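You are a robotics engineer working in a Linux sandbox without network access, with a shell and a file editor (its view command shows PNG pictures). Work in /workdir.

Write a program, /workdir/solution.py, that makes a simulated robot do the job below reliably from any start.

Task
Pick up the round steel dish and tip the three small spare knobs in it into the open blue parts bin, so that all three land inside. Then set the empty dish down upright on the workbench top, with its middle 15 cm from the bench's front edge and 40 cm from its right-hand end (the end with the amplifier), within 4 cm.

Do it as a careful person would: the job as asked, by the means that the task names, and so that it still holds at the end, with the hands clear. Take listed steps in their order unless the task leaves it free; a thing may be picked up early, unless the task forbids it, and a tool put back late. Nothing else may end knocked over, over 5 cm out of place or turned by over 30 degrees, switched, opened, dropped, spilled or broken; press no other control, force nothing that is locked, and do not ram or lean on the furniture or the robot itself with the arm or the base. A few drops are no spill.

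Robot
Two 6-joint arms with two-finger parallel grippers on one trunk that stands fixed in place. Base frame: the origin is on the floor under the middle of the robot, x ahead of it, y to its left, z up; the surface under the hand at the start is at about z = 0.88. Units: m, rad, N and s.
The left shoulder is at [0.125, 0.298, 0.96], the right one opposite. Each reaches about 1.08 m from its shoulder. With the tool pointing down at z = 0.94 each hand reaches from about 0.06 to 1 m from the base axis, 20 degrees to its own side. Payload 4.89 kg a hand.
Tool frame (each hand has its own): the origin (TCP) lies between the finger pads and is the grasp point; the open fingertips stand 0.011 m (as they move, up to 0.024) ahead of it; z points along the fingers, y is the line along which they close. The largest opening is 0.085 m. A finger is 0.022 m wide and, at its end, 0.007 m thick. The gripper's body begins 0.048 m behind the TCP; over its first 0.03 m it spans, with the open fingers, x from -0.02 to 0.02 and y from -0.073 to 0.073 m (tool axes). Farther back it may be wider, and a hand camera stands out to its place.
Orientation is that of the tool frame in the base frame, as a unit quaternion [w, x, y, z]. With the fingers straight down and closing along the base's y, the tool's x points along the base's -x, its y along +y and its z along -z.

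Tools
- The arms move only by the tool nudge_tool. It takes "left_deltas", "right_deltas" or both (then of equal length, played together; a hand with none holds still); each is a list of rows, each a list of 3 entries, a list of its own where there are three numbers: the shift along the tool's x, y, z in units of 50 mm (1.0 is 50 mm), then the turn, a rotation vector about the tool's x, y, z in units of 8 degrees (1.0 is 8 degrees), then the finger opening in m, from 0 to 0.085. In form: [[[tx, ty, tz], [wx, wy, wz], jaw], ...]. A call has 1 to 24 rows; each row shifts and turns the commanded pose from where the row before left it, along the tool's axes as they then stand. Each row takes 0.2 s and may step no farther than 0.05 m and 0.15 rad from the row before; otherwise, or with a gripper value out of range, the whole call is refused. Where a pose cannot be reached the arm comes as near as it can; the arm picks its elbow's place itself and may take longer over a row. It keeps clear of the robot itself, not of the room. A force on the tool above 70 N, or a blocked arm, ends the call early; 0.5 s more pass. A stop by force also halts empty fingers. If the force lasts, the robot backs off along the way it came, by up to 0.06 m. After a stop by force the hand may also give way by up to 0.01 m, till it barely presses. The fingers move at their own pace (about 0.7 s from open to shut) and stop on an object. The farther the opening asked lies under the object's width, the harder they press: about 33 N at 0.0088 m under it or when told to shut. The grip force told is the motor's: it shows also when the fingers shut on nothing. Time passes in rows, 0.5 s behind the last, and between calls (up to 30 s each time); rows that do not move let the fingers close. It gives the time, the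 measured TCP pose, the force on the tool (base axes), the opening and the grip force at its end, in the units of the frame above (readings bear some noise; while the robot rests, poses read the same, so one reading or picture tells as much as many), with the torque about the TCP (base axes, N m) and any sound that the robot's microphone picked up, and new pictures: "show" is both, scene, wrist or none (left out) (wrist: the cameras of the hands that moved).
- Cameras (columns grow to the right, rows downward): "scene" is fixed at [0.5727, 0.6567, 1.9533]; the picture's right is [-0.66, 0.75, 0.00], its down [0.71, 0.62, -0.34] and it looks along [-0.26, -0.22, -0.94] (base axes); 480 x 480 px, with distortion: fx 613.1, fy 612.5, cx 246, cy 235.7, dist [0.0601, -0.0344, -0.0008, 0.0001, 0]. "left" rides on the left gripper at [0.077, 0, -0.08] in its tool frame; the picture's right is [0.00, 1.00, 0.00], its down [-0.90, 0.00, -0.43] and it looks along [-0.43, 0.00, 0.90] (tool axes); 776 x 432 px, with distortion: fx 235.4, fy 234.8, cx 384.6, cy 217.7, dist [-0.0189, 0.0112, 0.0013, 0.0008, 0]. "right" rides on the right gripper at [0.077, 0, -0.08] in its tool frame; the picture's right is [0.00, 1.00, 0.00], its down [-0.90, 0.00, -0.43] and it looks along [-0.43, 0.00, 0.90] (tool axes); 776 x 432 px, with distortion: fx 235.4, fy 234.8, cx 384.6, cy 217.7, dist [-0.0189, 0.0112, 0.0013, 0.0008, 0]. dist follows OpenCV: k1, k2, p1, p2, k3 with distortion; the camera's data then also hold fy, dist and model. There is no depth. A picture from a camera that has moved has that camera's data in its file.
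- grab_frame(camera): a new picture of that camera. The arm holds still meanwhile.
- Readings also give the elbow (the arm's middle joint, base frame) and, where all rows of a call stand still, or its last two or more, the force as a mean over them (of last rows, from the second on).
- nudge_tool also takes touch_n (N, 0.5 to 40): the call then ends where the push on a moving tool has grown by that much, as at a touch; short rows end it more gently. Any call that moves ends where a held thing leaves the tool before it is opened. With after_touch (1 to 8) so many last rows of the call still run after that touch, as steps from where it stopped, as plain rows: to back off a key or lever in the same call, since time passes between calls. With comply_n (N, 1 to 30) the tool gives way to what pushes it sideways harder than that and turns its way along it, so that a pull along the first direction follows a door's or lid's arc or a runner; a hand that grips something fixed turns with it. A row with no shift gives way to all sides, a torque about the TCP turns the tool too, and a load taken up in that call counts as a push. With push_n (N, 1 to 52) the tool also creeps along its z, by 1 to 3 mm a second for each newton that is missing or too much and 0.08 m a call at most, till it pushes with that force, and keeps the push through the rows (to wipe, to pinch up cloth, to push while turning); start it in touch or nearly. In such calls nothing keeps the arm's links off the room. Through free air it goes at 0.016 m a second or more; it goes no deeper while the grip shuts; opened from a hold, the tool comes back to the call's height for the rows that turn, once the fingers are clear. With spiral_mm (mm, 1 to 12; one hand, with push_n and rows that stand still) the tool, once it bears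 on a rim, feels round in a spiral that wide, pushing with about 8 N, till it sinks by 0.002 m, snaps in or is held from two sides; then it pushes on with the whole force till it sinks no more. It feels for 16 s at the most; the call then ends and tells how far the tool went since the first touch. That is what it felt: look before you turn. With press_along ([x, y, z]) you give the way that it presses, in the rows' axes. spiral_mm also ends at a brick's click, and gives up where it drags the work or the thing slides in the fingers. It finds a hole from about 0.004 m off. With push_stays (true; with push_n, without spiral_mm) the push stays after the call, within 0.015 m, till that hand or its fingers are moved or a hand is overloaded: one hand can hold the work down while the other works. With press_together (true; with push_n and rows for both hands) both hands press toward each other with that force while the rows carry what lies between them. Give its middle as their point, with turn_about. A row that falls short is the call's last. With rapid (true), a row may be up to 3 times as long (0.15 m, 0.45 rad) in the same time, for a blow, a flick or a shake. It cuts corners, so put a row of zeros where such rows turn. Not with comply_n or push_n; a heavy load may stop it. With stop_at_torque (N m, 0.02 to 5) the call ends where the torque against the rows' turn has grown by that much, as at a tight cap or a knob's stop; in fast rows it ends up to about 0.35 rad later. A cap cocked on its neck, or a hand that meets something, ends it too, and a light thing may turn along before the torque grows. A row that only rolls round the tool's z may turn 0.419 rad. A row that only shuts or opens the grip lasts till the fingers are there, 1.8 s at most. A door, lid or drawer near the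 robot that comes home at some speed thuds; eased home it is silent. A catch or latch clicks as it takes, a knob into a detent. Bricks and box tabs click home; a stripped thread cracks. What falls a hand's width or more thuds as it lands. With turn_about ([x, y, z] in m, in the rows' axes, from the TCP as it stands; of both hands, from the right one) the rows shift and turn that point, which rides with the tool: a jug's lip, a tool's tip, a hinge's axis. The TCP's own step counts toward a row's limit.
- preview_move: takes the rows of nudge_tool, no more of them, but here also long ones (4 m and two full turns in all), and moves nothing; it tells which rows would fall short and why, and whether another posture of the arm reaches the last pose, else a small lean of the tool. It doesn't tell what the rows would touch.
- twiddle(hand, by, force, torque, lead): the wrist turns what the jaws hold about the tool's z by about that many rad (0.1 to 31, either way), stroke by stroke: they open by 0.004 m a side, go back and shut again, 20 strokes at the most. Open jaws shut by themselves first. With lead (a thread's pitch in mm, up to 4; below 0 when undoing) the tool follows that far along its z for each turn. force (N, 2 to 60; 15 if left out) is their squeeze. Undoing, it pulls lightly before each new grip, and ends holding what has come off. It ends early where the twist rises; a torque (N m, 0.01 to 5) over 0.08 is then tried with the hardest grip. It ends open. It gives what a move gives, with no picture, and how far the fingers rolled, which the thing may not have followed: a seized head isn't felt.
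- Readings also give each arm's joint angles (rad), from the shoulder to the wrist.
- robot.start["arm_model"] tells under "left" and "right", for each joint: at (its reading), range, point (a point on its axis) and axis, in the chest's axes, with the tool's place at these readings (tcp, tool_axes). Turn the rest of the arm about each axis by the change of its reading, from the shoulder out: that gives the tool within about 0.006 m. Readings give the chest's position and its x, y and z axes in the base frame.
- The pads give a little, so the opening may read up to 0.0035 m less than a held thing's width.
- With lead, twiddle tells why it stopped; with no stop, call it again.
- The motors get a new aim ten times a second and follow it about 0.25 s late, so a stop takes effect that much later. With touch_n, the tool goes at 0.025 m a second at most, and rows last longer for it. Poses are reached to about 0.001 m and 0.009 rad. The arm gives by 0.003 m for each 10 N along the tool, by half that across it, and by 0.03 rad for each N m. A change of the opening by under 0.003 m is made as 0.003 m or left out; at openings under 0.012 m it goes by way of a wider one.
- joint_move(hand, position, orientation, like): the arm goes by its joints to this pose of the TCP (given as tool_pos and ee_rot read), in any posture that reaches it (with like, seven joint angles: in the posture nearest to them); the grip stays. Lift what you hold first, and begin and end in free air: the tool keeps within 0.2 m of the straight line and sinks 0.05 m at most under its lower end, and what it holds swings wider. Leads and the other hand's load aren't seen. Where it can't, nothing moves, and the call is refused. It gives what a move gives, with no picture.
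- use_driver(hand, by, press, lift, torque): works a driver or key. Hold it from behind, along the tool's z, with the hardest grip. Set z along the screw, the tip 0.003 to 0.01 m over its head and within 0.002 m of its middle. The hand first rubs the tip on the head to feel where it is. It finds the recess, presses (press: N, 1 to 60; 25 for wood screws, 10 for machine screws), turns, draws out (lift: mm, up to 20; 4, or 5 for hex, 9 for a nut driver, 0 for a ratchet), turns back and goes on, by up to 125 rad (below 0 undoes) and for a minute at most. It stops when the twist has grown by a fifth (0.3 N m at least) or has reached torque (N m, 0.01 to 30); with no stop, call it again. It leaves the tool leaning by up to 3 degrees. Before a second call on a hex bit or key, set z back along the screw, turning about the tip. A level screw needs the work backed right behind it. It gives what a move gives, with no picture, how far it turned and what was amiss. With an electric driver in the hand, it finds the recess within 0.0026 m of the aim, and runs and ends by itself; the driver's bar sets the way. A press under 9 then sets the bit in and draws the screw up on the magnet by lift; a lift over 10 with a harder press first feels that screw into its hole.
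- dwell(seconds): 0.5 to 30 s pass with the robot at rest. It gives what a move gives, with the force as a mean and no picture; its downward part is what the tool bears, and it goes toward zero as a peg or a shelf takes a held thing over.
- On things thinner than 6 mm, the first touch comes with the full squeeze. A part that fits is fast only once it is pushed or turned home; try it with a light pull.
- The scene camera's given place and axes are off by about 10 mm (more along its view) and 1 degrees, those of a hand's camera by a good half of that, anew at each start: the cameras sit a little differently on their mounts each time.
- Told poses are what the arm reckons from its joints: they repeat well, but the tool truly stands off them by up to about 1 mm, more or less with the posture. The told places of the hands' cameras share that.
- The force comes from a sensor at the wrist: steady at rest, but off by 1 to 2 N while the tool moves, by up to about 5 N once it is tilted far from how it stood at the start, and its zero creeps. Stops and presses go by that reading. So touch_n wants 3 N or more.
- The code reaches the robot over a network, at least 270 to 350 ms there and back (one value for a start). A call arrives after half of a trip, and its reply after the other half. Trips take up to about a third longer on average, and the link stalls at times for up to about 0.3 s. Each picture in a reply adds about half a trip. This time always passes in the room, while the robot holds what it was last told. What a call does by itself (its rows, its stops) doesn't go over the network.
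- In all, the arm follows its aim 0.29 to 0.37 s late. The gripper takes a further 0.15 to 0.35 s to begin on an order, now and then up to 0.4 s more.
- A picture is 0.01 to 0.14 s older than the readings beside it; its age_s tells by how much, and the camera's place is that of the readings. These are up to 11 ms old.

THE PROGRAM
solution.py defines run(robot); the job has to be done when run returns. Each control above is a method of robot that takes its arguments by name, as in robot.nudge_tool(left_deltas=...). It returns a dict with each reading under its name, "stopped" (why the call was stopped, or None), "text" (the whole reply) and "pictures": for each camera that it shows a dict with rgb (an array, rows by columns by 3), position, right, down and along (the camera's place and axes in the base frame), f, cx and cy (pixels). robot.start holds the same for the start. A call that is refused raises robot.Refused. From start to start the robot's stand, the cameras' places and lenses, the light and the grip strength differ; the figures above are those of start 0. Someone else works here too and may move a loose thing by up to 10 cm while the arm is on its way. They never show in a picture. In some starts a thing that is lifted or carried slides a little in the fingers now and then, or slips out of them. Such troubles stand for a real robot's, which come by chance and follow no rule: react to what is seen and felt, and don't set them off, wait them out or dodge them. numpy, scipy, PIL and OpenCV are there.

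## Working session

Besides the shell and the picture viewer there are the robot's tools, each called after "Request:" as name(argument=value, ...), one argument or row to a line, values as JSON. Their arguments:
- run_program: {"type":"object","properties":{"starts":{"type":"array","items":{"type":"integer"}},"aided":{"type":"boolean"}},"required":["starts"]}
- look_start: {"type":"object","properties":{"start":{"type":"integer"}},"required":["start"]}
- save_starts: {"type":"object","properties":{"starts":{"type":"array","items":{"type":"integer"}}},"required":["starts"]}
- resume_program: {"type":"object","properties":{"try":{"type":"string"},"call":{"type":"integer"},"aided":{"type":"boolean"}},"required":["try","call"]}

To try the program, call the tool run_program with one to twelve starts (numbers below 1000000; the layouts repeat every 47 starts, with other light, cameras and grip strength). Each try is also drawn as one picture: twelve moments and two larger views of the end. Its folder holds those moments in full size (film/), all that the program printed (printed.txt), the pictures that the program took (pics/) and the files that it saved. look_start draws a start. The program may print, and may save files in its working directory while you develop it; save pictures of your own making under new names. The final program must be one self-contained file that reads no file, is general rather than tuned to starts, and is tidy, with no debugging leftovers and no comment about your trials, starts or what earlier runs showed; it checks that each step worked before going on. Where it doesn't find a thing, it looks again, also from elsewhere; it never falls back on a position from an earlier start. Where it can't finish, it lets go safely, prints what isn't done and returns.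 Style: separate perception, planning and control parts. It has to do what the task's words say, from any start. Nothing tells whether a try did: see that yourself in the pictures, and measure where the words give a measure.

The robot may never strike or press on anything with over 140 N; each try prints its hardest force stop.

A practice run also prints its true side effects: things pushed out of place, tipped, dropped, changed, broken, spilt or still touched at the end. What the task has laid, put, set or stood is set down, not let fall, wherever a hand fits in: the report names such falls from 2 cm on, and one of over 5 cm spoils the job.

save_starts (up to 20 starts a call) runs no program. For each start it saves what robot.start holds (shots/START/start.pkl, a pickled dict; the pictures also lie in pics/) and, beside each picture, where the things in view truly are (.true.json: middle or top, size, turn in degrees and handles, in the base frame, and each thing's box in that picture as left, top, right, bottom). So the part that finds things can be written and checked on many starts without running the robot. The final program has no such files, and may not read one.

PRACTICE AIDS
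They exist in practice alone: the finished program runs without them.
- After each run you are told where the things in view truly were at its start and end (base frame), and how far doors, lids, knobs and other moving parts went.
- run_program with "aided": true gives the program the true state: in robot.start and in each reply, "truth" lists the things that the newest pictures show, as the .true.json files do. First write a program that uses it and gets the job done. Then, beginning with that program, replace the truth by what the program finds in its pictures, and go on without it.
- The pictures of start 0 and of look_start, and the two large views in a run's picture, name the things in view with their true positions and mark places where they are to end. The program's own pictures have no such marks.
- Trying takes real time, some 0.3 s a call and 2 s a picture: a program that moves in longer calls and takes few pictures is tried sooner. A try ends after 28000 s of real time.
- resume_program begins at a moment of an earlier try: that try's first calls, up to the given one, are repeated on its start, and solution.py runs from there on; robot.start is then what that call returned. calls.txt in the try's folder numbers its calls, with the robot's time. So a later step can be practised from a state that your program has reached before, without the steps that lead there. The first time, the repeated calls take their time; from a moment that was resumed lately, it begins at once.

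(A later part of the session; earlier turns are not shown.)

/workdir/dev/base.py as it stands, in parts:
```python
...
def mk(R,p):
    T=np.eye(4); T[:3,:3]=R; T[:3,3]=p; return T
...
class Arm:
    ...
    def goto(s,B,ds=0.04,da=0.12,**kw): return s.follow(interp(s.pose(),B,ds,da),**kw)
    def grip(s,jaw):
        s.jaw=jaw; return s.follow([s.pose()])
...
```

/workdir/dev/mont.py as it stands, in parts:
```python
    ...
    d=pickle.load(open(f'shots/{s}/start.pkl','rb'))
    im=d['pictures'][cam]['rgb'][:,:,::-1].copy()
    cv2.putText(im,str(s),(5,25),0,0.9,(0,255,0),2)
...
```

```bash
cd /workdir; ls runs/003_start0 runs/003_start0/*/; grep -E "^t |^(top|close|side|pre|at|shut|lift|down|end)" runs/003_start0/printed.txt | cut -c1-260
```

```text
runs/003_start0:
00_top.pkl
01_close.pkl
02_closer.pkl
03_side.pkl
04_side2.pkl
05_pre.pkl
06_at.pkl
07_shut.pkl
08_shut.pkl
09_lift.pkl
10_lift2.pkl
11_lift2.pkl
12_lift3.pkl
13_down.pkl
14_end.pkl
calls.txt
film
film.png
pics
printed.txt
solution.py

runs/003_start0/film/:
00_0s.png
01_6s.png
02_6s.png
03_13s.png
04_22s.png
05_28s.png
06_28s.png
07_33s.png
08_38s.png
09_44s.png
10_44s.png
11_45s.png

runs/003_start0/pics/:
000_left.json
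000_left.png
000_right.json
000_right.png
000_scene.json
000_scene.png
002_left.json
002_left.png
004_left.json
004_left.png
007_left.json
007_left.png
009_left.json
009_left.png
012_left.json
012_left.png
015_left.json
015_left.png
018_left.json
018_left.png
020_left.json
020_left.png
021_right.json
021_right.png
024_left.json
024_left.png
027_left.json
027_left.png
028_scene.json
028_scene.png
030_left.json
030_left.png
034_left.json
034_left.png
038_left.json
038_left.png
t 1.9 pos [0.4758 0.4504 1.1446] err [ 0.0007  0.0004 -0.    ] [-0.14 -0.15  0.09] F [0.5, -1.0, 1.0] T [0.11, -0.01, -0.1] open 0.0853 0.0 None
top [('steel', [0.44, 0.45, 0.901], 0), ('knob ', [0.45, 0.7, 0.942], 0), ('white', [0.44, 0.475, 0.901], 0), ('black', [0.46, 0.43, 0.901], 0), ('cream', [0.42, 0.43, 0.901], 0), ('brown', [0.45, 0.67, 0.891], 0), ('spare', [0.628, 0.291, 0.89], 0), ('green',
t 4.2 pos [0.4868 0.4504 1.0499] err [-0.0002  0.0004 -0.0001] [ 0.11 -0.23  0.  ] F [0.5, 0.1, 0.2] T [-0.01, 0.06, 0.01] open 0.0853 0.1 None
close [('steel', [0.44, 0.45, 0.901], 0), ('knob ', [0.45, 0.7, 0.942], 0), ('white', [0.44, 0.475, 0.901], 0), ('black', [0.46, 0.43, 0.901], 0), ('cream', [0.42, 0.43, 0.901], 0), ('brown', [0.45, 0.67, 0.891], 0), ('spare', [0.628, 0.291, 0.89], 0), ('green
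t 6.4 pos [0.4968 0.3895 0.9908] err [-0.0002 -0.0005  0.0008] [-0.11  0.34  0.11] F [0.4, 0.0, -0.1] T [0.0, 0.08, 0.02] open 0.0853 0.1 None
closer [('steel', [0.44, 0.45, 0.901], 0), ('knob ', [0.45, 0.7, 0.942], 0), ('white', [0.44, 0.475, 0.901], 0), ('black', [0.46, 0.43, 0.901], 0), ('cream', [0.42, 0.43, 0.901], 0), ('spare', [0.628, 0.291, 0.89], 0), ('green', [0.691, 0.578, 0.888], 0), ('br
t 10.8 pos [0.4403 0.3272 1.02  ] err [0.0003 0.0002 0.    ] [-0.08  0.24 -0.4 ] F [0.4, 0.6, 0.0] T [-0.08, 0.06, -0.01] open 0.0853 0.0 None
side [('steel', [0.44, 0.45, 0.901], 0), ('knob ', [0.45, 0.7, 0.942], 0), ('white', [0.44, 0.475, 0.901], 0), ('black', [0.46, 0.43, 0.901], 0), ('cream', [0.42, 0.43, 0.901], 0), ('spare', [0.628, 0.291, 0.89], 0), ('brown', [0.45, 0.67, 0.891], 0), ('green'
t 13.0 pos [0.4394 0.3268 0.9195] err [-0.0006 -0.0002 -0.0005] [-0.   -0.16  0.  ] F [0.2, -0.2, 0.3] T [0.04, 0.01, 0.02] open 0.0853 0.1 None
side2 [('steel', [0.44, 0.45, 0.901], 0), ('knob ', [0.45, 0.7, 0.942], 0), ('white', [0.44, 0.475, 0.901], 0), ('black', [0.46, 0.43, 0.901], 0), ('cream', [0.42, 0.43, 0.901], 0), ('spare', [0.628, 0.291, 0.89], 0), ('brown', [0.45, 0.67, 0.891], 0), ('green
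t 15.3 pos [0.4402 0.3265 1.0691] err [ 0.0002 -0.0005 -0.0009] [-0.24 -0.24  0.  ] F [0.2, -0.2, -0.7] T [0.03, 0.04, -0.01] open 0.0853 0.1 None
t 17.4 pos [0.3484 0.4502 0.9987] err [0.0006 0.0002 0.0014] [0.14 0.09 0.07] F [0.1, -0.2, -0.5] T [0.05, -0.02, 0.05] open 0.0353 0.0 None
pre [('steel', [0.44, 0.45, 0.901], 0), ('knob ', [0.45, 0.7, 0.942], 0), ('white', [0.44, 0.475, 0.901], 0), ('black', [0.46, 0.43, 0.901], 0), ('cream', [0.42, 0.43, 0.901], 0), ('brown', [0.45, 0.67, 0.891], 0), ('gold ', [0.45, 0.75, 0.891], 0), ('spare', 
t 22.3 pos [0.3674 0.4502 0.9206] err [-0.0011  0.0002  0.0005] [0.3  0.25 0.05] F [0.5, -0.1, -0.6] T [0.03, 0.05, 0.07] open 0.0353 0.1 None
at [('steel', [0.44, 0.45, 0.901], 0), ('knob ', [0.45, 0.7, 0.942], 0), ('white', [0.44, 0.475, 0.901], 0), ('black', [0.46, 0.43, 0.901], 0), ('cream', [0.42, 0.43, 0.901], 0), ('brown', [0.45, 0.67, 0.891], 0), ('gold ', [0.45, 0.75, 0.891], 0), ('spare', [
t 24.7 pos [0.3685 0.4506 0.9228] err [0.0011 0.0004 0.0022] [-1.32 -0.01 -0.08] F [0.3, -0.5, 4.0] T [0.02, -0.65, 0.0] open 0.0032 28.6 None
shut [('steel', [0.439, 0.45, 0.902], 1), ('knob ', [0.45, 0.7, 0.942], 0), ('white', [0.439, 0.475, 0.902], 1), ('black', [0.458, 0.43, 0.902], 1), ('cream', [0.418, 0.43, 0.902], 1), ('brown', [0.45, 0.67, 0.891], 0), ('gold ', [0.45, 0.75, 0.891], 0), ('spa
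shut [('steel', [0.439, 0.45, 0.902], 1), ('knob ', [0.45, 0.7, 0.942], 0), ('white', [0.439, 0.475, 0.902], 1), ('black', [0.458, 0.43, 0.902], 1), ('cream', [0.419, 0.43, 0.902], 1), ('brown', [0.45, 0.67, 0.891], 0), ('gold ', [0.45, 0.75, 0.891], 0), ('spa
t 27.6 pos [0.3675 0.4502 0.9504] err [-0.001  -0.0004 -0.0024] [1.32 0.01 0.08] F [0.6, 0.0, -3.7] T [0.0, 0.27, 0.03] open 0.0027 29.2 None
lift [('steel', [0.437, 0.45, 0.925], 5), ('knob ', [0.45, 0.7, 0.942], 0), ('white', [0.437, 0.475, 0.925], 5), ('black', [0.457, 0.43, 0.923], 5), ('cream', [0.417, 0.43, 0.927], 5), ('brown', [0.45, 0.67, 0.891], 0), ('gold ', [0.45, 0.75, 0.891], 0), ('spa
t 31.8 pos [0.368  0.4505 1.0356] err [ 0.0005  0.0003 -0.0148] [-0.5 -0.   0. ] F [0.0, 0.0, -0.6] T [0.01, -0.03, 0.02] open 0.0 23.8 stopped in row 5 (left hand): the held thing left the tool; the commanded pose is now the measured one
lift2 [('steel', [0.417, 0.445, 0.901], 0), ('knob ', [0.45, 0.7, 0.942], 0), ('white', [0.457, 0.463, 0.901], 0), ('black', [0.464, 0.438, 0.901], 0), ('cream', [0.436, 0.434, 0.901], 0), ('brown', [0.45, 0.67, 0.891], 0), ('gold ', [0.45, 0.75, 0.891], 0), (
lift2 [('steel', [0.417, 0.445, 0.901], 0), ('knob ', [0.45, 0.7, 0.942], 0), ('white', [0.457, 0.463, 0.901], 0), ('black', [0.464, 0.438, 0.901], 0), ('cream', [0.436, 0.434, 0.901], 0), ('brown', [0.45, 0.67, 0.891], 0), ('gold ', [0.45, 0.75, 0.891], 0), (
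lift3 [('steel', [0.417, 0.445, 0.901], 0), ('knob ', [0.45, 0.7, 0.942], 0), ('white', [0.457, 0.463, 0.901], 0), ('black', [0.464, 0.438, 0.901], 0), ('cream', [0.436, 0.434, 0.901], 0), ('brown', [0.45, 0.67, 0.891], 0), ('gold ', [0.45, 0.75, 0.891], 0), (
t 38.5 pos [0.3679 0.45   0.9255] err [-0.0001 -0.0005 -0.0001] [ 0.08 -0.08  0.01] F [0.5, -0.1, -0.4] T [0.02, 0.05, 0.04] open 0.0 24.1 None
t 40.2 pos [0.3682 0.4505 0.9181] err [0.0002 0.     0.0225] [ 0.08 -0.08  0.01] F [0.5, 0.5, 0.1] T [-0.03, 0.03, 0.05] open 0.0 23.6 stopped in row 4 (left hand): the force on the tool changed by as much as was asked; the commanded pose now lies on the row's
down [('steel', [0.417, 0.445, 0.901], 0), ('knob ', [0.45, 0.7, 0.942], 0), ('white', [0.457, 0.463, 0.901], 0), ('black', [0.464, 0.438, 0.901], 0), ('cream', [0.436, 0.434, 0.901], 0), ('brown', [0.45, 0.67, 0.891], 0), ('gold ', [0.45, 0.75, 0.891], 0), ('
t 42.4 pos [0.3686 0.4504 0.9201] err [ 0.0004 -0.0001  0.002 ] [0. 0. 0.] F [1.2, 0.0, 4.8] T [-0.02, 0.11, 0.03] open 0.0353 0.0 None
t 44.0 pos [0.3476 0.45   0.9954] err [-0.0003 -0.0004 -0.002 ] [-0.08  0.08 -0.01] F [0.2, -0.2, -1.0] T [0.05, -0.01, 0.04] open 0.0349 0.0 None
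end [('steel', [0.404, 0.445, 0.901], 0), ('knob ', [0.45, 0.7, 0.942], 0), ('white', [0.444, 0.463, 0.901], 0), ('black', [0.451, 0.438, 0.901], 0), ('cream', [0.423, 0.434, 0.901], 0), ('brown', [0.45, 0.67, 0.891], 0), ('gold ', [0.45, 0.75, 0.891], 0), ('s
```

View /workdir/runs/003_start0/film.png

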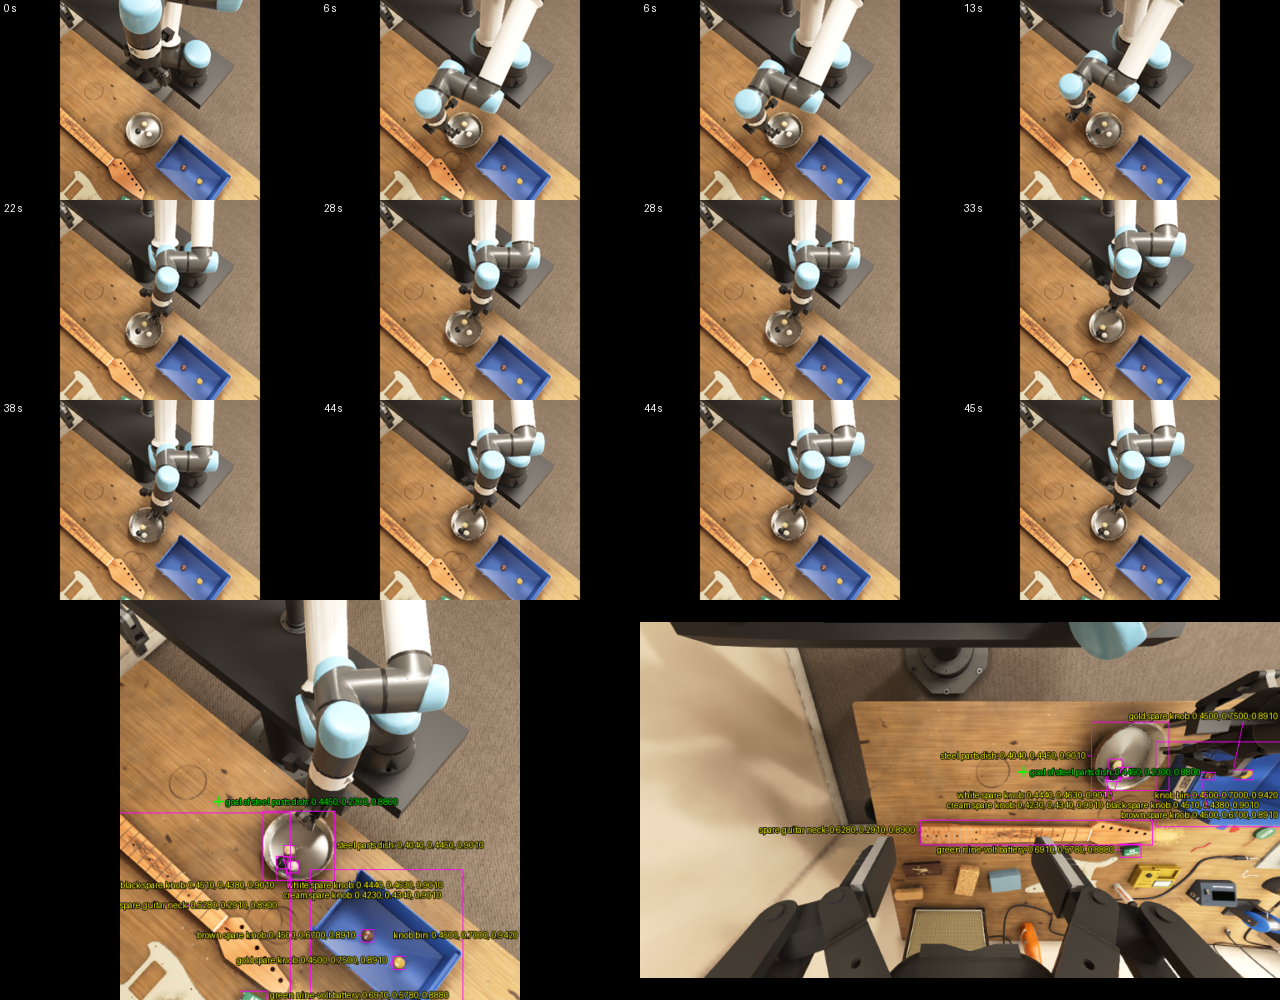

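```bash
cd /workdir; cat > dev/pk.py <<'E'
import pickle, sys, numpy as np, cv2, glob
out=sys.argv[1]; cols=int(sys.argv[2]); ims=[]
for f in sys.argv[3:]:
    if f.endswith('.png'): im=cv2.imread(f)
    else:
        d=pickle.load(open(f,'rb')); im=list(d['pictures'].values())[0]['rgb'][:,:,::-1].copy()
    c=np.zeros((432,776,3),np.uint8); 
    if im.shape[0]!=432: im=cv2.resize(im,(432,432))
    c[:,:im.shape[1]]=im
    cv2.putText(c,f.split('/')[-1],(5,25),0,0.7,(0,255,0),2); ims.append(c)
while len(ims)%cols: ims.append(np.zeros_like(ims[0]))
cv2.imwrite(out,np.vstack([np.hstack(ims[i:i+cols]) for i in range(0,len(ims),cols)]))
E
R=runs/003_start0; python3 dev/pk.py dev/a.png 2 $R/00*.pkl $R/01*.pkl $R/02*.pkl $R/03*.pkl $R/04*.pkl $R/05*.pkl $R/06*.pkl $R/07*.pkl $R/09*.pkl $R/10*.pkl
```

```text
(no output)
```

View /workdir/dev/a.png

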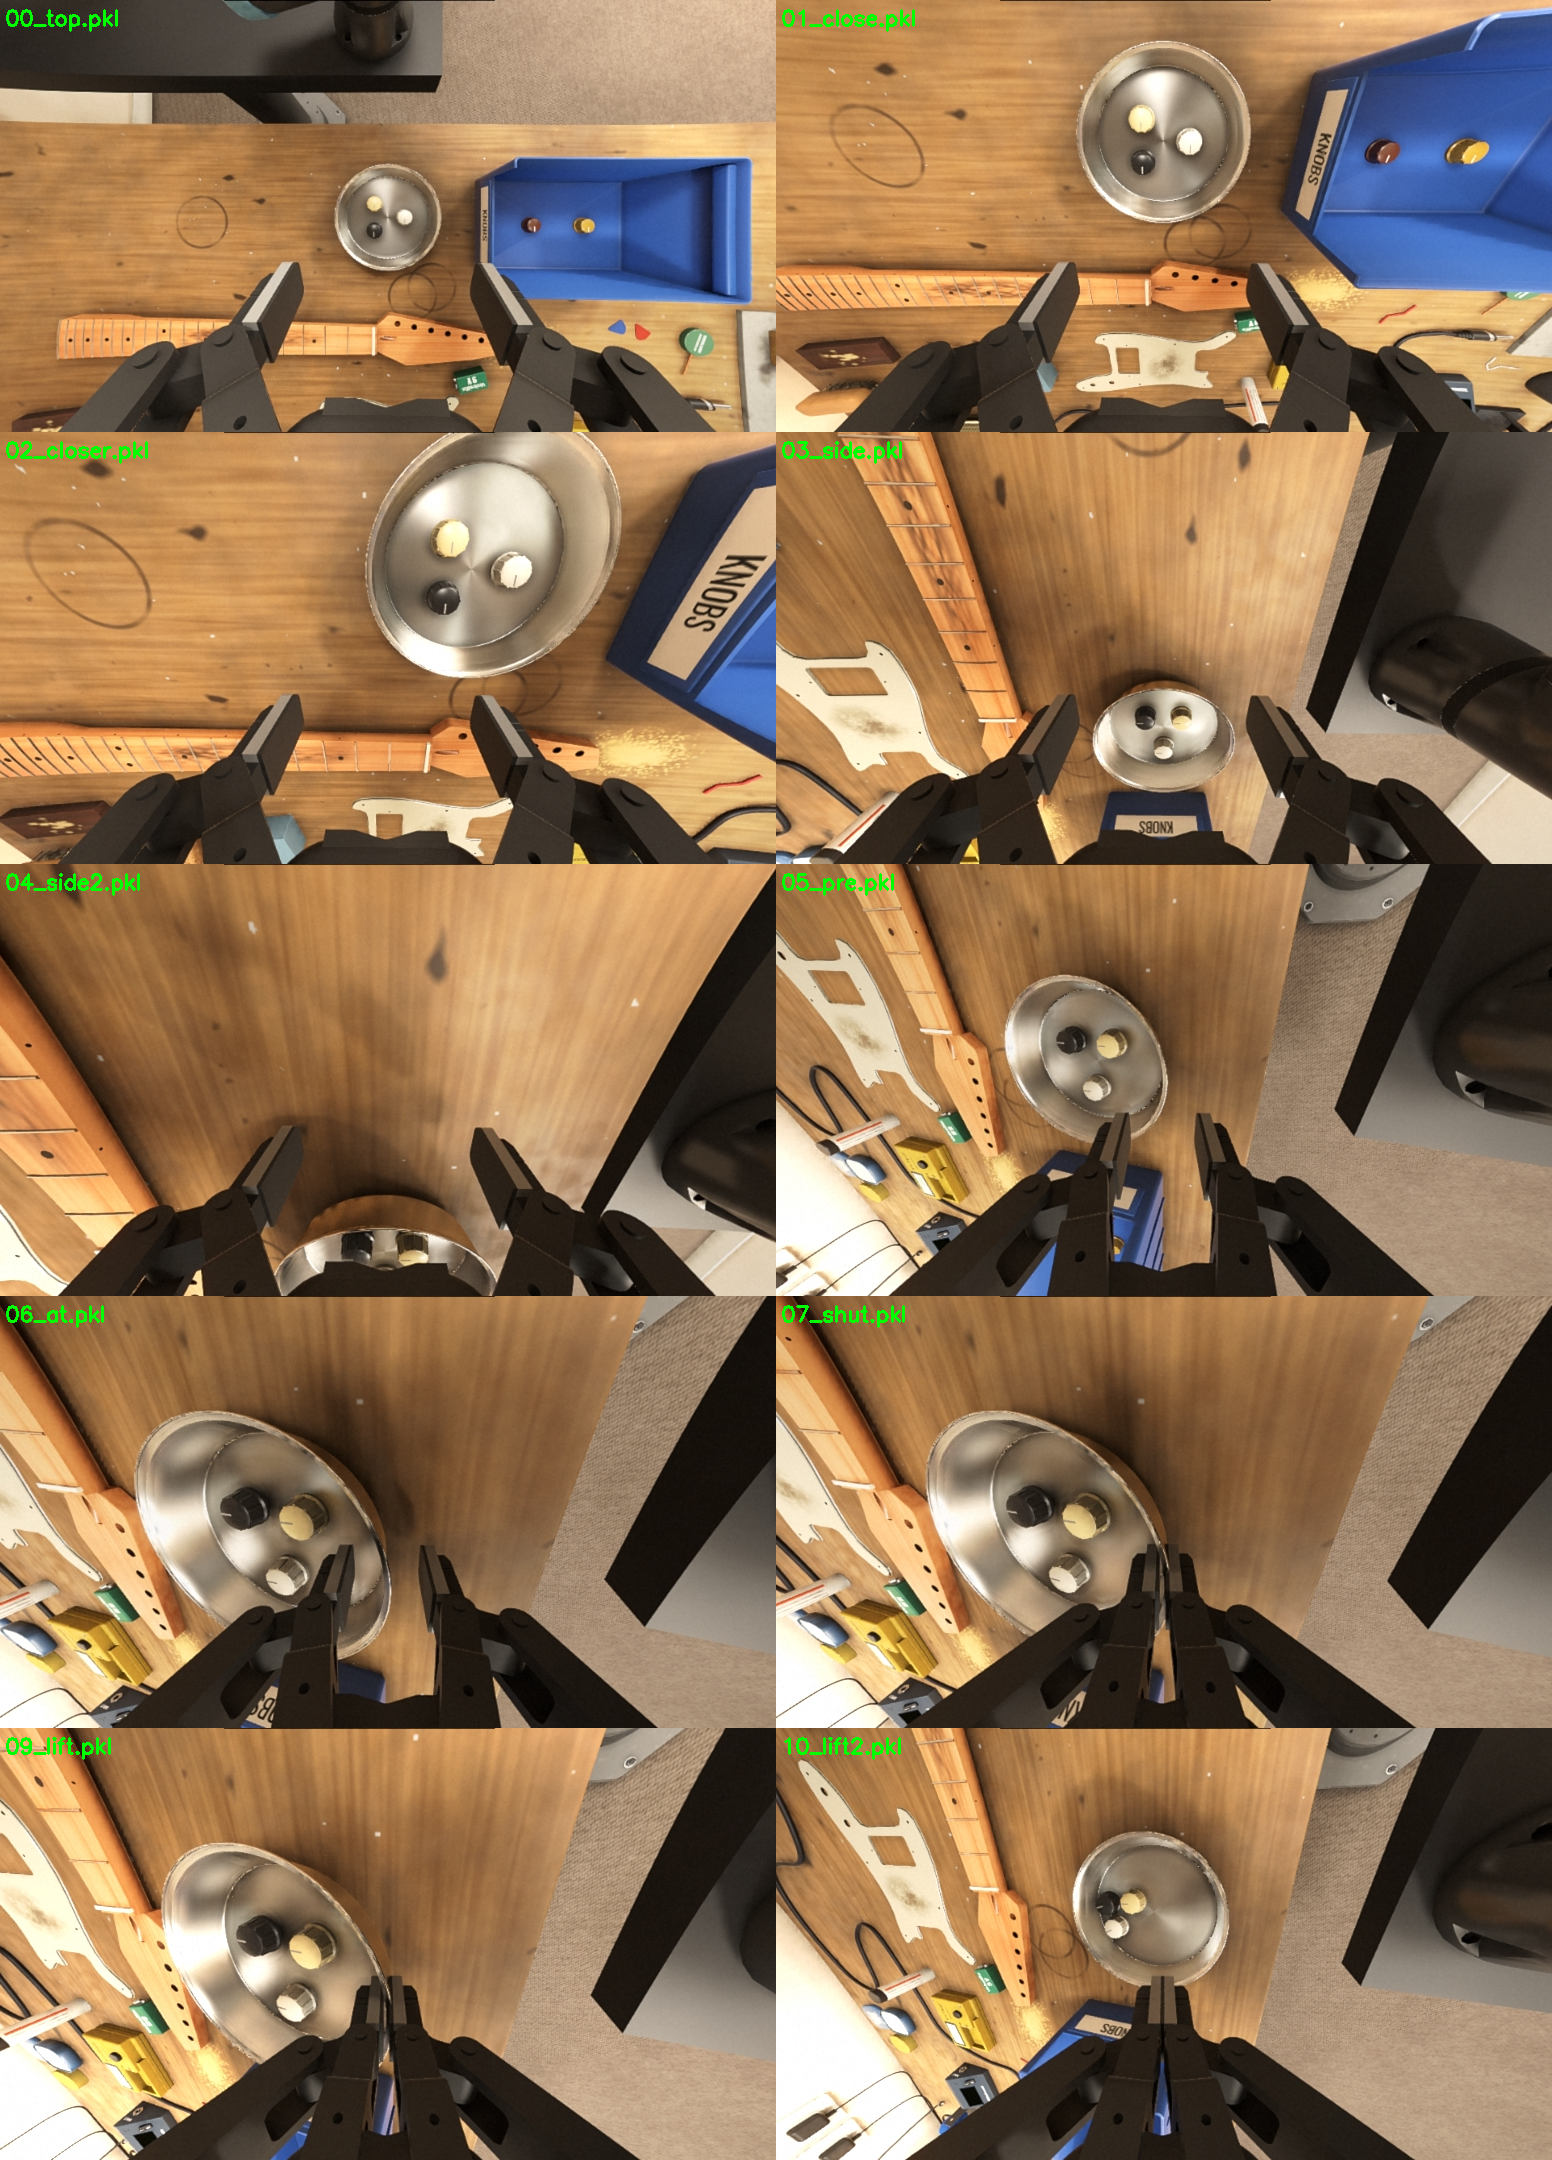

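```bash
cd /workdir; cat > dev/cam.py <<'E'
import numpy as np, cv2
class Cam:
    def __init__(s,p):
        s.rgb=p['rgb']; s.pos=np.array(p['position'],float); s.R=np.array([p['right'],p['down'],p['along']],float)
        s.K=np.array([[p['f'],0,p['cx']],[0,p.get('fy',p['f']),p['cy']],[0,0,1.]]); s.D=np.array(p.get('dist',np.zeros(5)),float)
    def proj(s,P):
        P=np.asarray(P,float); c=(P.reshape(-1,3)-s.pos)@s.R.T
        return cv2.projectPoints(c,np.zeros(3),np.zeros(3),s.K,s.D)[0].reshape(P.shape[:-1]+(2,))
E
python3 - <<'E'
import sys; sys.path.insert(0,'dev')
from cam import *; import pickle
R='runs/003_start0/'
outs=[]
for f,box in (('01_close',(290,30,490,230)),('02_closer',(350,0,640,260))):
    d=pickle.load(open(R+f+'.pkl','rb')); c=Cam(d['pictures']['left'])
    x0,y0,x1,y1=box; k=1000/(y1-y0)
    im=cv2.resize(c.rgb[y0:y1,x0:x1,::-1],None,fx=k,fy=k,interpolation=cv2.INTER_CUBIC)
    a=np.linspace(0,2*np.pi,40)
    for r,z,col in ((0.075,0.921,(0,255,0)),(0.058,0.894,(0,0,255))):
        for u in c.proj(np.c_[0.44+r*np.cos(a),0.45+r*np.sin(a),a*0+z]):
            cv2.circle(im,tuple(((u-[x0,y0]+.5)*k).astype(int)),2,col,-1)
    outs.append(im[:1000])
cv2.imwrite('dev/a.png',np.hstack(outs))
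d=pickle.load(open(R+'08_shut.pkl','rb')); cv2.imwrite('dev/b.png',cv2.resize(d['pictures']['right']['rgb'][100:260,500:700,::-1],None,fx=5,fy=5,interpolation=cv2.INTER_CUBIC))
for f in ('06_at','07_shut','09_lift'):
    d=pickle.load(open(R+f+'.pkl','rb')); print(d['truth'][0], d['left_force'], d['left_wrist_torque'])
E
```

```text
Traceback (most recent call last):
  File "<stdin>", line 17, in <module>
KeyError: 'left_force'
```

View /workdir/dev/a.png

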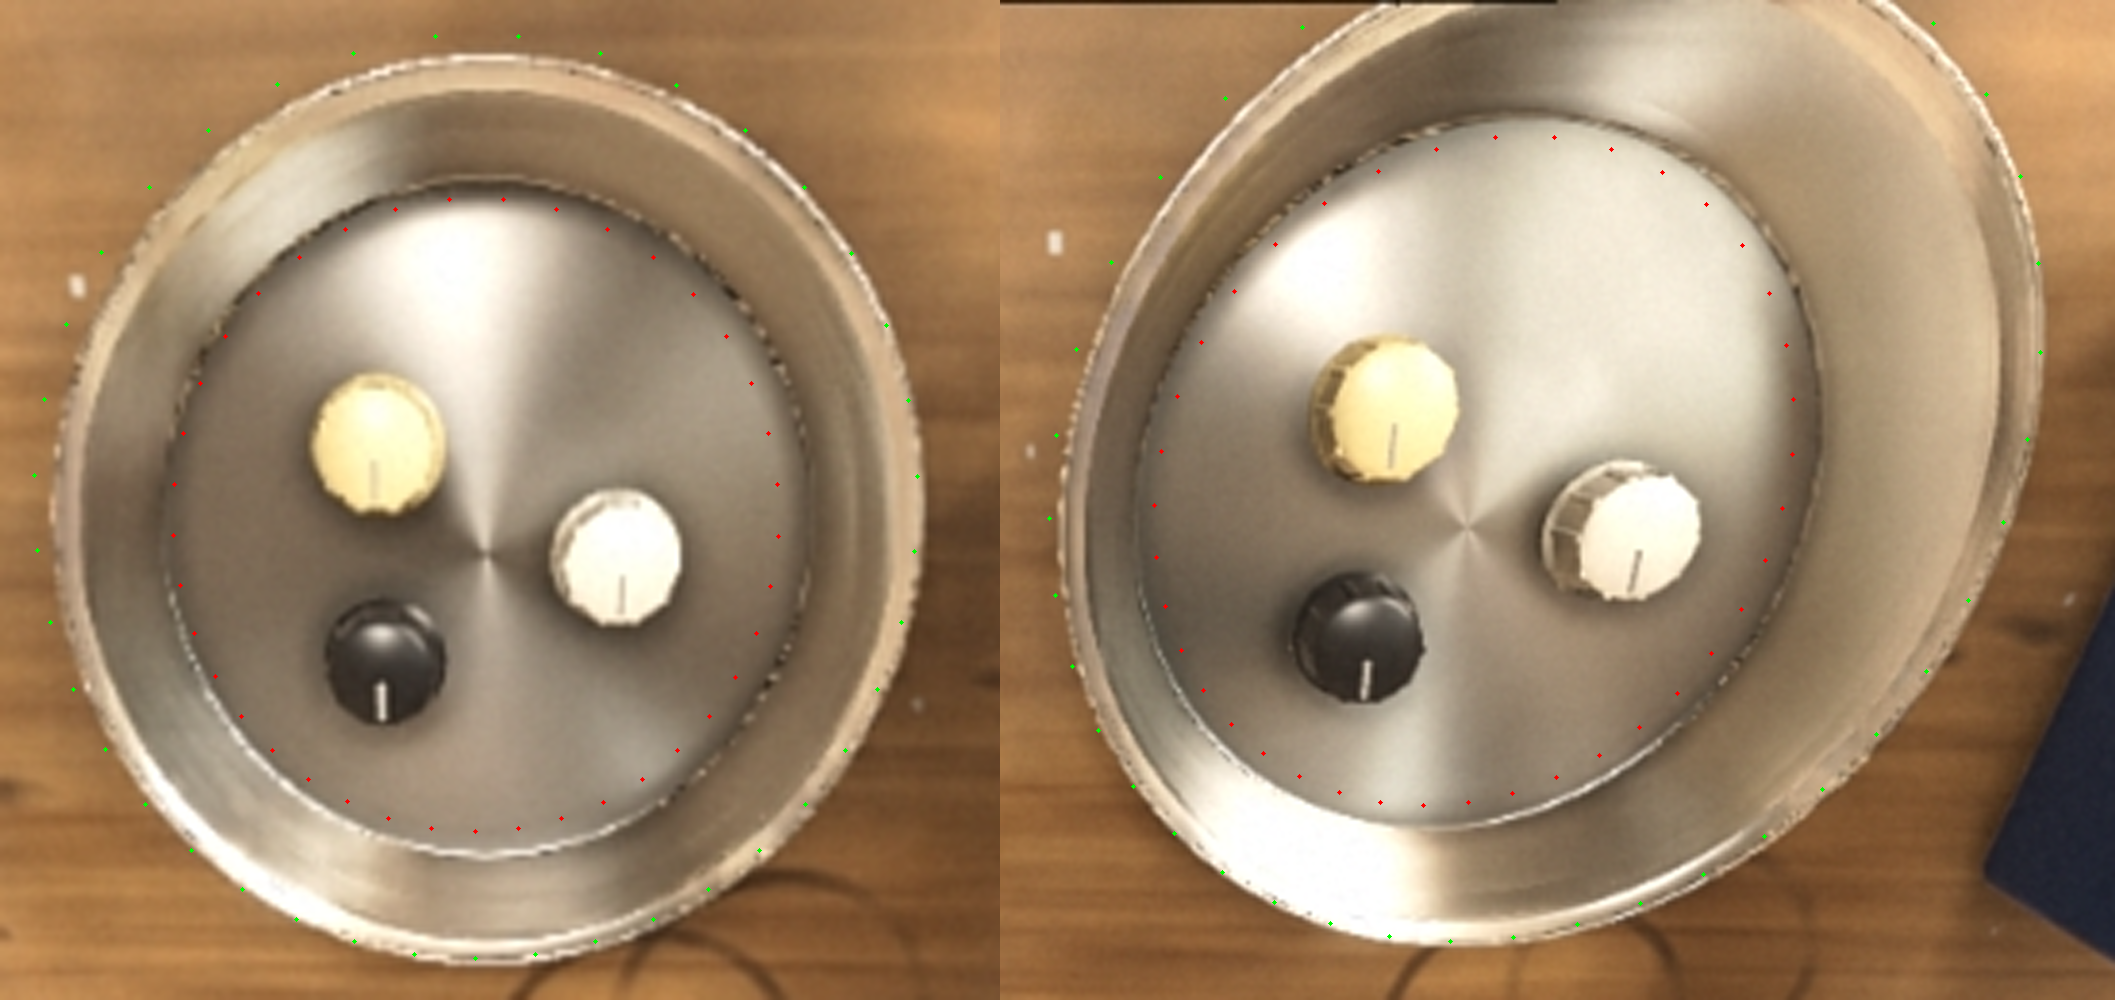

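```bash
cd /workdir; cat dev/base.py > solution.py; cat >> solution.py <<'E'
def dish(a):
    r=a.r.grab_frame(camera='left')
    t=[t for t in r['truth'] if t['name'].startswith('steel')][0]; print('      dish',t['centre'],t['tilt'],t['foot_top_z']); return t
def run(robot):
    T={t['name']:t for t in robot.start['truth']}
    c=np.array(T['steel parts dish']['centre'])
    a=Arm(robot,'left')
    for lean,depth in ((20,0.002),(25,0.002),(20,-0.004),(15,0.002)):
        print('==== lean',lean,'depth',depth)
        r=np.array([-1.,0,0]); lean=np.radians(lean)
        z=-(np.cos(lean)*np.array([0,0,1.])+np.sin(lean)*r); x=np.array([0,-1.,0]); y=np.cross(z,x)
        R=np.column_stack([x,y,z]); p=np.array([c[0],c[1],0.922])+r*0.0725+z*depth
        a.jaw=0.03
        a.goto(mk(R,p-z*0.05))
        a.goto(mk(R,p),ds=0.02)
        a.grip(0.0); dish(a)
        P=mk(R,p); P[2,3]+=0.025; a.goto(P,ds=0.01); dish(a)
        for k in range(3):
            a.last=robot.dwell(seconds=3); print('      ',a.last['left_mean force'],a.last['left_wrist_torque'],a.last['left_opening'],a.last['left_grip_force']); dish(a)
        P[2,3]-=0.025; a.goto(P,ds=0.01)
        a.grip(0.03); a.goto(mk(R,p-z*0.05)); c=np.array(dish(a)['centre'])
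E
```

```text
(no output)
```

Request:
run_program(
  starts=[0,3,5],
  aided=true,
)

```text
start 0: the program ran to its end; ended at 109 s after 64 calls; force stops 0; side effects: none; picture: runs/004_start0/film.png
truly, at the start (base frame, m): steel parts dish middle [0.44, 0.45, 0.901], turned -90.0 degrees; knob bin middle [0.45, 0.7, 0.942], turned 0.0 degrees; white spare knob middle [0.44, 0.475, 0.901], turned -90.0 degrees; black spare knob middle [0.46, 0.43, 0.901], turned -90.0 degrees; cream spare knob middle [0.42, 0.43, 0.901], turned -90.0 degrees; workbench top top [0.735, 0.56, 0.88], turned -90.0 degrees
truly, at the end (base frame, m): steel parts dish middle [0.441, 0.449, 0.901], turned -90.0 degrees; knob bin middle [0.45, 0.7, 0.942], turned 0.0 degrees; white spare knob middle [0.44, 0.474, 0.901], turned -90.0 degrees; black spare knob middle [0.459, 0.429, 0.901], turned -90.0 degrees; cream spare knob middle [0.421, 0.429, 0.901], turned -90.0 degrees; workbench top top [0.735, 0.56, 0.88], turned -90.0 degrees; brown spare knob middle [0.45, 0.67, 0.891], turned -90.0 degrees; gold spare knob middle [0.45, 0.75, 0.891], turned -90.0 degrees; spare guitar neck middle [0.628, 0.291, 0.89], turned -90.0 degrees; green nine-volt battery middle [0.691, 0.578, 0.888], turned -75.0 degrees; blue plectrum middle [0.61, 0.809, 0.881], turned 10.0 degrees
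4508 0.9509] err [-0.0003  0.0008  0.0001] [ 0.05 -0.07  0.09] F [0.0, -0.5, -4.2] T [0.08, 0.17, 0.05] open 0.0027 28.5 None
      dish [0.442, 0.451, 0.926] 1 [0.904, 0.948]
       [-0.02, -0.19, -4.29] [0.04, 0.16, 0.03] 0.0027 28.3
      dish [0.442, 0.451, 0.926] 1 [0.904, 0.947]
       [-0.01, -0.19, -4.28] [0.02, 0.16, 0.03] 0.0027 28.6
      dish [0.442, 0.451, 0.926] 1 [0.904, 0.947]
       [0.01, -0.16, -4.26] [0.01, 0.13, 0.03] 0.0027 28.2
      dish [0.442, 0.451, 0.926] 1 [0.904, 0.947]
t 78.4 pos [0.3691 0.4498 0.9261] err [-0.     -0.0002  0.0003] [-0.44 -0.14 -0.31] F [-0.8, 0.1, -1.7] T [0.12, 0.13, 0.1] open 0.0027 28.1 None
t 80.0 pos [0.369  0.4499 0.925 ] err [-0.0001  0.0001 -0.0011] [-0.   -0.13  0.19] F [0.2, -0.4, -0.4] T [0.08, 0.01, 0.09] open 0.03 0.0 None
t 81.4 pos [0.3525 0.4496 0.9727] err [ 0.0005 -0.0004 -0.    ] [ 0.13 -0.17 -0.05] F [0.0, -0.1, -1.2] T [0.02, -0.06, 0.04] open 0.03 0.1 None
      dish [0.443, 0.449, 0.901] 0 [0.88, 0.922]
==== lean 15 depth 0.002
t 83.2 pos [0.3579 0.4484 0.969 ] err [-0.0002 -0.0006  0.0006] [0.05 0.34 0.12] F [-0.1, 0.2, -0.6] T [-0.02, -0.04, 0.04] open 0.03 0.0 None
t 84.8 pos [0.3712 0.4494 0.9197] err [ 0.0002  0.0004 -0.0004] [-0.03 -0.06  0.17] F [0.4, 0.2, -0.4] T [-0.01, 0.05, 0.06] open 0.03 0.1 None
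t 86.6 pos [0.3719 0.4493 0.922 ] err [ 0.0007 -0.0001  0.0023] [-1.23  0.01 -0.49] F [0.2, 0.0, 2.8] T [-0.01, -0.58, 0.01] open 0.0032 28.0 None
      dish [0.442, 0.45, 0.902] 1 [0.879, 0.924]
t 88.9 pos [0.3703 0.4496 0.9429] err [-0.0007  0.0006 -0.0022] [ 1.51 -0.3   0.2 ] F [0.0, 0.1, -4.2] T [-0.02, 0.17, 0.01] open 0.0027 28.2 None
      dish [0.439, 0.45, 0.917] 6 [0.888, 0.946]
       [0.25, 0.12, -4.18] [0.01, 0.2, 0.03] 0.0027 28.0
      dish [0.439, 0.45, 0.917] 6 [0.888, 0.946]
       [0.27, 0.12, -4.17] [0.01, 0.22, 0.03] 0.0027 28.1
      dish [0.439, 0.45, 0.917] 6 [0.888, 0.946]
       [0.29, 0.11, -4.19] [-0.03, 0.25, 0.01] 0.0027 28.5
      dish [0.439, 0.45, 0.917] 6 [0.888, 0.946]
t 104.4 pos [0.3711 0.4488 0.9229] err [ 0.0001 -0.0002  0.0028] [-1.18  0.24 -0.03] F [-4.3, -0.5, 4.0] T [-0.01, -0.36, 0.02] open 0.0032 29.0 None
t 106.8 pos [0.3713 0.4488 0.9228] err [ 0.0002  0.     -0.0001] [-0.24  0.08 -0.01] F [0.4, 0.1, -0.8] T [0.0, 0.01, 0.04] open 0.03 0.1 None
t 108.2 pos [0.3596 0.4485 0.9658] err [ 0.0015 -0.0005 -0.0026] [ 1.19 -0.16  0.02] F [0.4, 0.3, -1.4] T [-0.01, 0.0, 0.01] open 0.03 0.0 None
      dish [0.441, 0.449, 0.901] 0 [0.88, 0.922]

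start 3: the program ran to its end; ended at 108 s after 64 calls; force stops 0; side effects: none; picture: runs/004_start3/film.png
truly, at the start (base frame, m): steel parts dish middle [0.44, 0.5, 0.901], turned -90.0 degrees; knob bin middle [0.45, 0.75, 0.942], turned 0.0 degrees; white spare knob middle [0.44, 0.525, 0.901], turned -90.0 degrees; black spare knob middle [0.46, 0.48, 0.901], turned -90.0 degrees; cream spare knob middle [0.42, 0.48, 0.901], turned -90.0 degrees; workbench top top [0.735, 0.61, 0.88], turned -90.0 degrees
truly, at the end (base frame, m): steel parts dish middle [0.44, 0.501, 0.901], turned -90.0 degrees; knob bin middle [0.45, 0.75, 0.942], turned 0.0 degrees; white spare knob middle [0.44, 0.526, 0.901], turned -90.0 degrees; black spare knob middle [0.46, 0.481, 0.901], turned -90.0 degrees; cream spare knob middle [0.42, 0.481, 0.901], turned -90.0 degrees; workbench top top [0.735, 0.61, 0.88], turned -90.0 degrees; brown spare knob middle [0.45, 0.72, 0.891], turned -90.0 degrees; gold spare knob middle [0.45, 0.8, 0.891], turned -90.0 degrees; spare guitar neck middle [0.628, 0.341, 0.89], turned -90.0 degrees; green nine-volt battery middle [0.691, 0.628, 0.888], turned -75.0 degrees; blue plectrum middle [0.61, 0.859, 0.881], turned 10.0 degrees
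 0.5011 0.9512] err [-0.0001  0.0001  0.0004] [ 0.05  0.07 -0.09] F [1.2, -0.3, -3.2] T [0.0, 0.4, 0.0] open 0.0028 23.6 None
      dish [0.442, 0.5, 0.927] 0 [0.906, 0.948]
       [1.17, -0.18, -3.26] [0.0, 0.42, 0.0] 0.0028 23.4
      dish [0.442, 0.501, 0.927] 0 [0.906, 0.948]
       [1.18, -0.18, -3.27] [-0.02, 0.37, -0.02] 0.0028 23.6
      dish [0.442, 0.501, 0.927] 0 [0.906, 0.948]
       [1.15, -0.15, -3.23] [-0.03, 0.4, -0.01] 0.0028 24.1
      dish [0.442, 0.501, 0.927] 0 [0.906, 0.948]
t 77.6 pos [0.3693 0.501  0.9259] err [0.0002 0.     0.0001] [-0.2  -0.16  0.03] F [0.6, -0.3, -2.0] T [-0.01, 0.38, 0.02] open 0.0028 23.7 None
t 79.4 pos [0.3693 0.5011 0.9261] err [0.     0.0001 0.0002] [-0.    0.09  0.48] F [0.5, 0.4, 0.6] T [-0.11, 0.12, -0.02] open 0.0299 0.1 None
t 80.7 pos [0.3523 0.5011 0.9729] err [0.0003 0.0001 0.0002] [-0.04  0.    0.  ] F [0.6, -0.3, -0.6] T [-0.01, 0.08, 0.0] open 0.0299 0.1 None
      dish [0.442, 0.501, 0.901] 0 [0.88, 0.922]
==== lean 15 depth 0.002
t 82.5 pos [0.3568 0.501  0.9684] err [-0.0003  0.      0.    ] [ 0.05 -0.22 -0.46] F [0.9, -0.1, 0.9] T [-0.04, 0.17, 0.02] open 0.0299 0.0 None
t 84.1 pos [0.3696 0.5012 0.92  ] err [-0.0004  0.0002 -0.0001] [ 0.13 -0.08  0.01] F [-0.5, 0.0, 0.6] T [-0.02, -0.03, -0.01] open 0.0299 0.1 None
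t 85.8 pos [0.3703 0.501  0.9215] err [ 0.0007 -0.0002  0.0015] [-1.31  0.2   0.3 ] F [-0.1, -0.7, 5.2] T [-0.13, -0.47, -0.05] open 0.0032 23.8 None
      dish [0.44, 0.5, 0.901] 1 [0.879, 0.924]
t 87.9 pos [0.3695 0.501  0.9439] err [-0.0005  0.     -0.0012] [ 1.51 -0.04 -0.32] F [-0.1, -0.2, -2.8] T [-0.01, 0.22, 0.01] open 0.0028 24.2 None
      dish [0.438, 0.5, 0.917] 6 [0.888, 0.946]
       [0.02, -0.35, -2.9] [-0.03, 0.23, 0.0] 0.0028 23.8
      dish [0.438, 0.5, 0.917] 6 [0.888, 0.946]
       [0.0, -0.35, -2.88] [0.0, 0.21, 0.01] 0.0028 23.8
      dish [0.438, 0.5, 0.917] 6 [0.888, 0.946]
       [-0.03, -0.31, -2.87] [0.01, 0.21, 0.02] 0.0028 23.6
      dish [0.438, 0.5, 0.917] 6 [0.888, 0.946]
t 103.6 pos [0.3702 0.5015 0.9226] err [0.0002 0.0005 0.0025] [-1.34  0.26  0.13] F [-3.7, 1.1, 4.2] T [-0.04, -0.26, 0.12] open 0.0028 23.5 None
t 106.0 pos [0.3703 0.5012 0.9233] err [ 0.0001 -0.0003  0.0007] [-0.58  0.08 -0.01] F [0.2, 0.0, 0.3] T [-0.05, 0.06, 0.01] open 0.0299 0.0 None
t 107.5 pos [0.3584 0.5013 0.9648] err [ 0.0013  0.0003 -0.0036] [ 1.43 -0.2   0.35] F [0.5, -0.3, 0.7] T [0.02, 0.12, 0.01] open 0.0299 0.0 None
      dish [0.44, 0.501, 0.901] 0 [0.88, 0.922]

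start 5: the program ran to its end; ended at 109 s after 64 calls; force stops 0; side effects: none; picture: runs/004_start5/film.png
truly, at the start (base frame, m): steel parts dish middle [0.44, 0.45, 0.901], turned -90.0 degrees; knob bin middle [0.45, 0.7, 0.942], turned 0.0 degrees; white spare knob middle [0.44, 0.475, 0.901], turned -90.0 degrees; black spare knob middle [0.46, 0.43, 0.901], turned -90.0 degrees; cream spare knob middle [0.42, 0.43, 0.901], turned -90.0 degrees; workbench top top [0.735, 0.56, 0.88], turned -90.0 degrees
truly, at the end (base frame, m): steel parts dish middle [0.445, 0.45, 0.901], turned -90.0 degrees; knob bin middle [0.45, 0.7, 0.942], turned 0.0 degrees; white spare knob middle [0.445, 0.474, 0.901], turned -90.0 degrees; black spare knob middle [0.464, 0.43, 0.901], turned -90.0 degrees; cream spare knob middle [0.425, 0.43, 0.901], turned -90.0 degrees; workbench top top [0.735, 0.56, 0.88], turned -90.0 degrees; brown spare knob middle [0.45, 0.67, 0.891], turned -90.0 degrees; gold spare knob middle [0.45, 0.75, 0.891], turned -90.0 degrees; spare guitar neck middle [0.628, 0.291, 0.89], turned -90.0 degrees; green nine-volt battery middle [0.691, 0.578, 0.888], turned -75.0 degrees; blue plectrum middle [0.61, 0.809, 0.881], turned 10.0 degrees
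truly, parts that move: battery test key slides from 0 (shut) to 2 (open) mm: -0 at the start, -0 to -0 on the way, -0 at the end
95  ] err [-0.0005  0.0007 -0.0008] [-0.03  0.2   0.21] F [-0.2, -0.7, -2.9] T [0.09, 0.19, 0.0] open 0.0029 38.7 None
      dish [0.446, 0.451, 0.92] 0 [0.899, 0.942]
       [-0.21, -0.46, -2.89] [0.1, 0.17, 0.02] 0.0029 39.1
      dish [0.446, 0.451, 0.92] 0 [0.899, 0.942]
       [-0.23, -0.44, -2.89] [0.1, 0.21, 0.02] 0.0029 39.0
      dish [0.446, 0.451, 0.92] 0 [0.898, 0.942]
       [-0.26, -0.45, -2.92] [0.15, 0.18, 0.04] 0.0029 39.3
      dish [0.446, 0.451, 0.92] 0 [0.898, 0.942]
t 78.5 pos [0.3713 0.4492 0.9301] err [0.0002 0.0002 0.0043] [-0.36 -0.03 -0.16] F [-4.1, -0.7, 7.5] T [0.21, 0.17, 0.05] open 0.0029 38.9 None
t 80.5 pos [0.3716 0.4493 0.9304] err [0.0003 0.0001 0.0003] [-0.09  0.07 -0.09] F [-0.1, -0.8, 0.7] T [0.15, 0.0, 0.02] open 0.0299 0.1 None
t 81.9 pos [0.3546 0.4486 0.9678] err [ 0.0006 -0.0004 -0.0049] [ 0.29 -0.2  -0.21] F [-0.3, -0.9, 0.1] T [0.14, -0.04, 0.01] open 0.0299 0.0 None
      dish [0.447, 0.45, 0.901] 0 [0.88, 0.922]
==== lean 15 depth 0.002
t 83.7 pos [0.3625 0.4503 0.9689] err [0.0004 0.0003 0.0005] [0.21 0.06 0.48] F [0.0, -0.6, -0.1] T [0.09, -0.01, -0.01] open 0.0299 0.0 None
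t 85.3 pos [0.3748 0.4499 0.9196] err [-0.0002 -0.0001 -0.0005] [ 0.21 -0.16  0.02] F [-0.2, -0.3, 0.7] T [0.06, 0.01, 0.02] open 0.0299 0.1 None
t 87.3 pos [0.3756 0.4497 0.9221] err [ 0.0008 -0.0002  0.0025] [-1.55  0.24 -0.03] F [0.3, 0.1, 3.8] T [0.07, -0.59, 0.05] open 0.0031 39.5 None
      dish [0.446, 0.45, 0.902] 1 [0.879, 0.924]
t 89.4 pos [0.374  0.4501 0.9429] err [-0.001   0.0001 -0.0022] [ 1.19  0.   -0.  ] F [-0.2, -0.2, -3.2] T [0.06, 0.19, -0.02] open 0.0029 39.0 None
      dish [0.443, 0.45, 0.917] 6 [0.889, 0.945]
       [-0.21, -0.51, -3.23] [0.07, 0.19, -0.01] 0.0029 38.7
      dish [0.443, 0.45, 0.917] 6 [0.888, 0.946]
       [-0.23, -0.51, -3.21] [0.07, 0.17, -0.01] 0.0029 39.1
      dish [0.443, 0.45, 0.917] 6 [0.888, 0.946]
       [-0.24, -0.53, -3.19] [0.11, 0.23, 0.01] 0.0029 39.5
      dish [0.443, 0.45, 0.917] 6 [0.888, 0.946]
t 104.6 pos [0.3751 0.4499 0.9226] err [ 0.0001 -0.0001  0.0025] [-1.34 -0.08  0.01] F [-4.8, -0.7, 4.5] T [0.11, -0.47, 0.0] open 0.0029 39.4 None
t 107.0 pos [0.375  0.45   0.9225] err [-0.0001  0.0001 -0.0001] [-0.49 -0.01 -0.08] F [-0.2, -0.5, 0.3] T [0.07, -0.02, 0.0] open 0.0299 0.1 None
t 108.4 pos [0.3643 0.4507 0.9667] err [ 0.0022  0.0007 -0.0017] [ 1.36 -0.01 -0.08] F [-0.2, -0.5, -0.5] T [0.08, -0.05, 0.0] open 0.0299 0.0 None
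      dish [0.445, 0.45, 0.901] 0 [0.88, 0.922]
```

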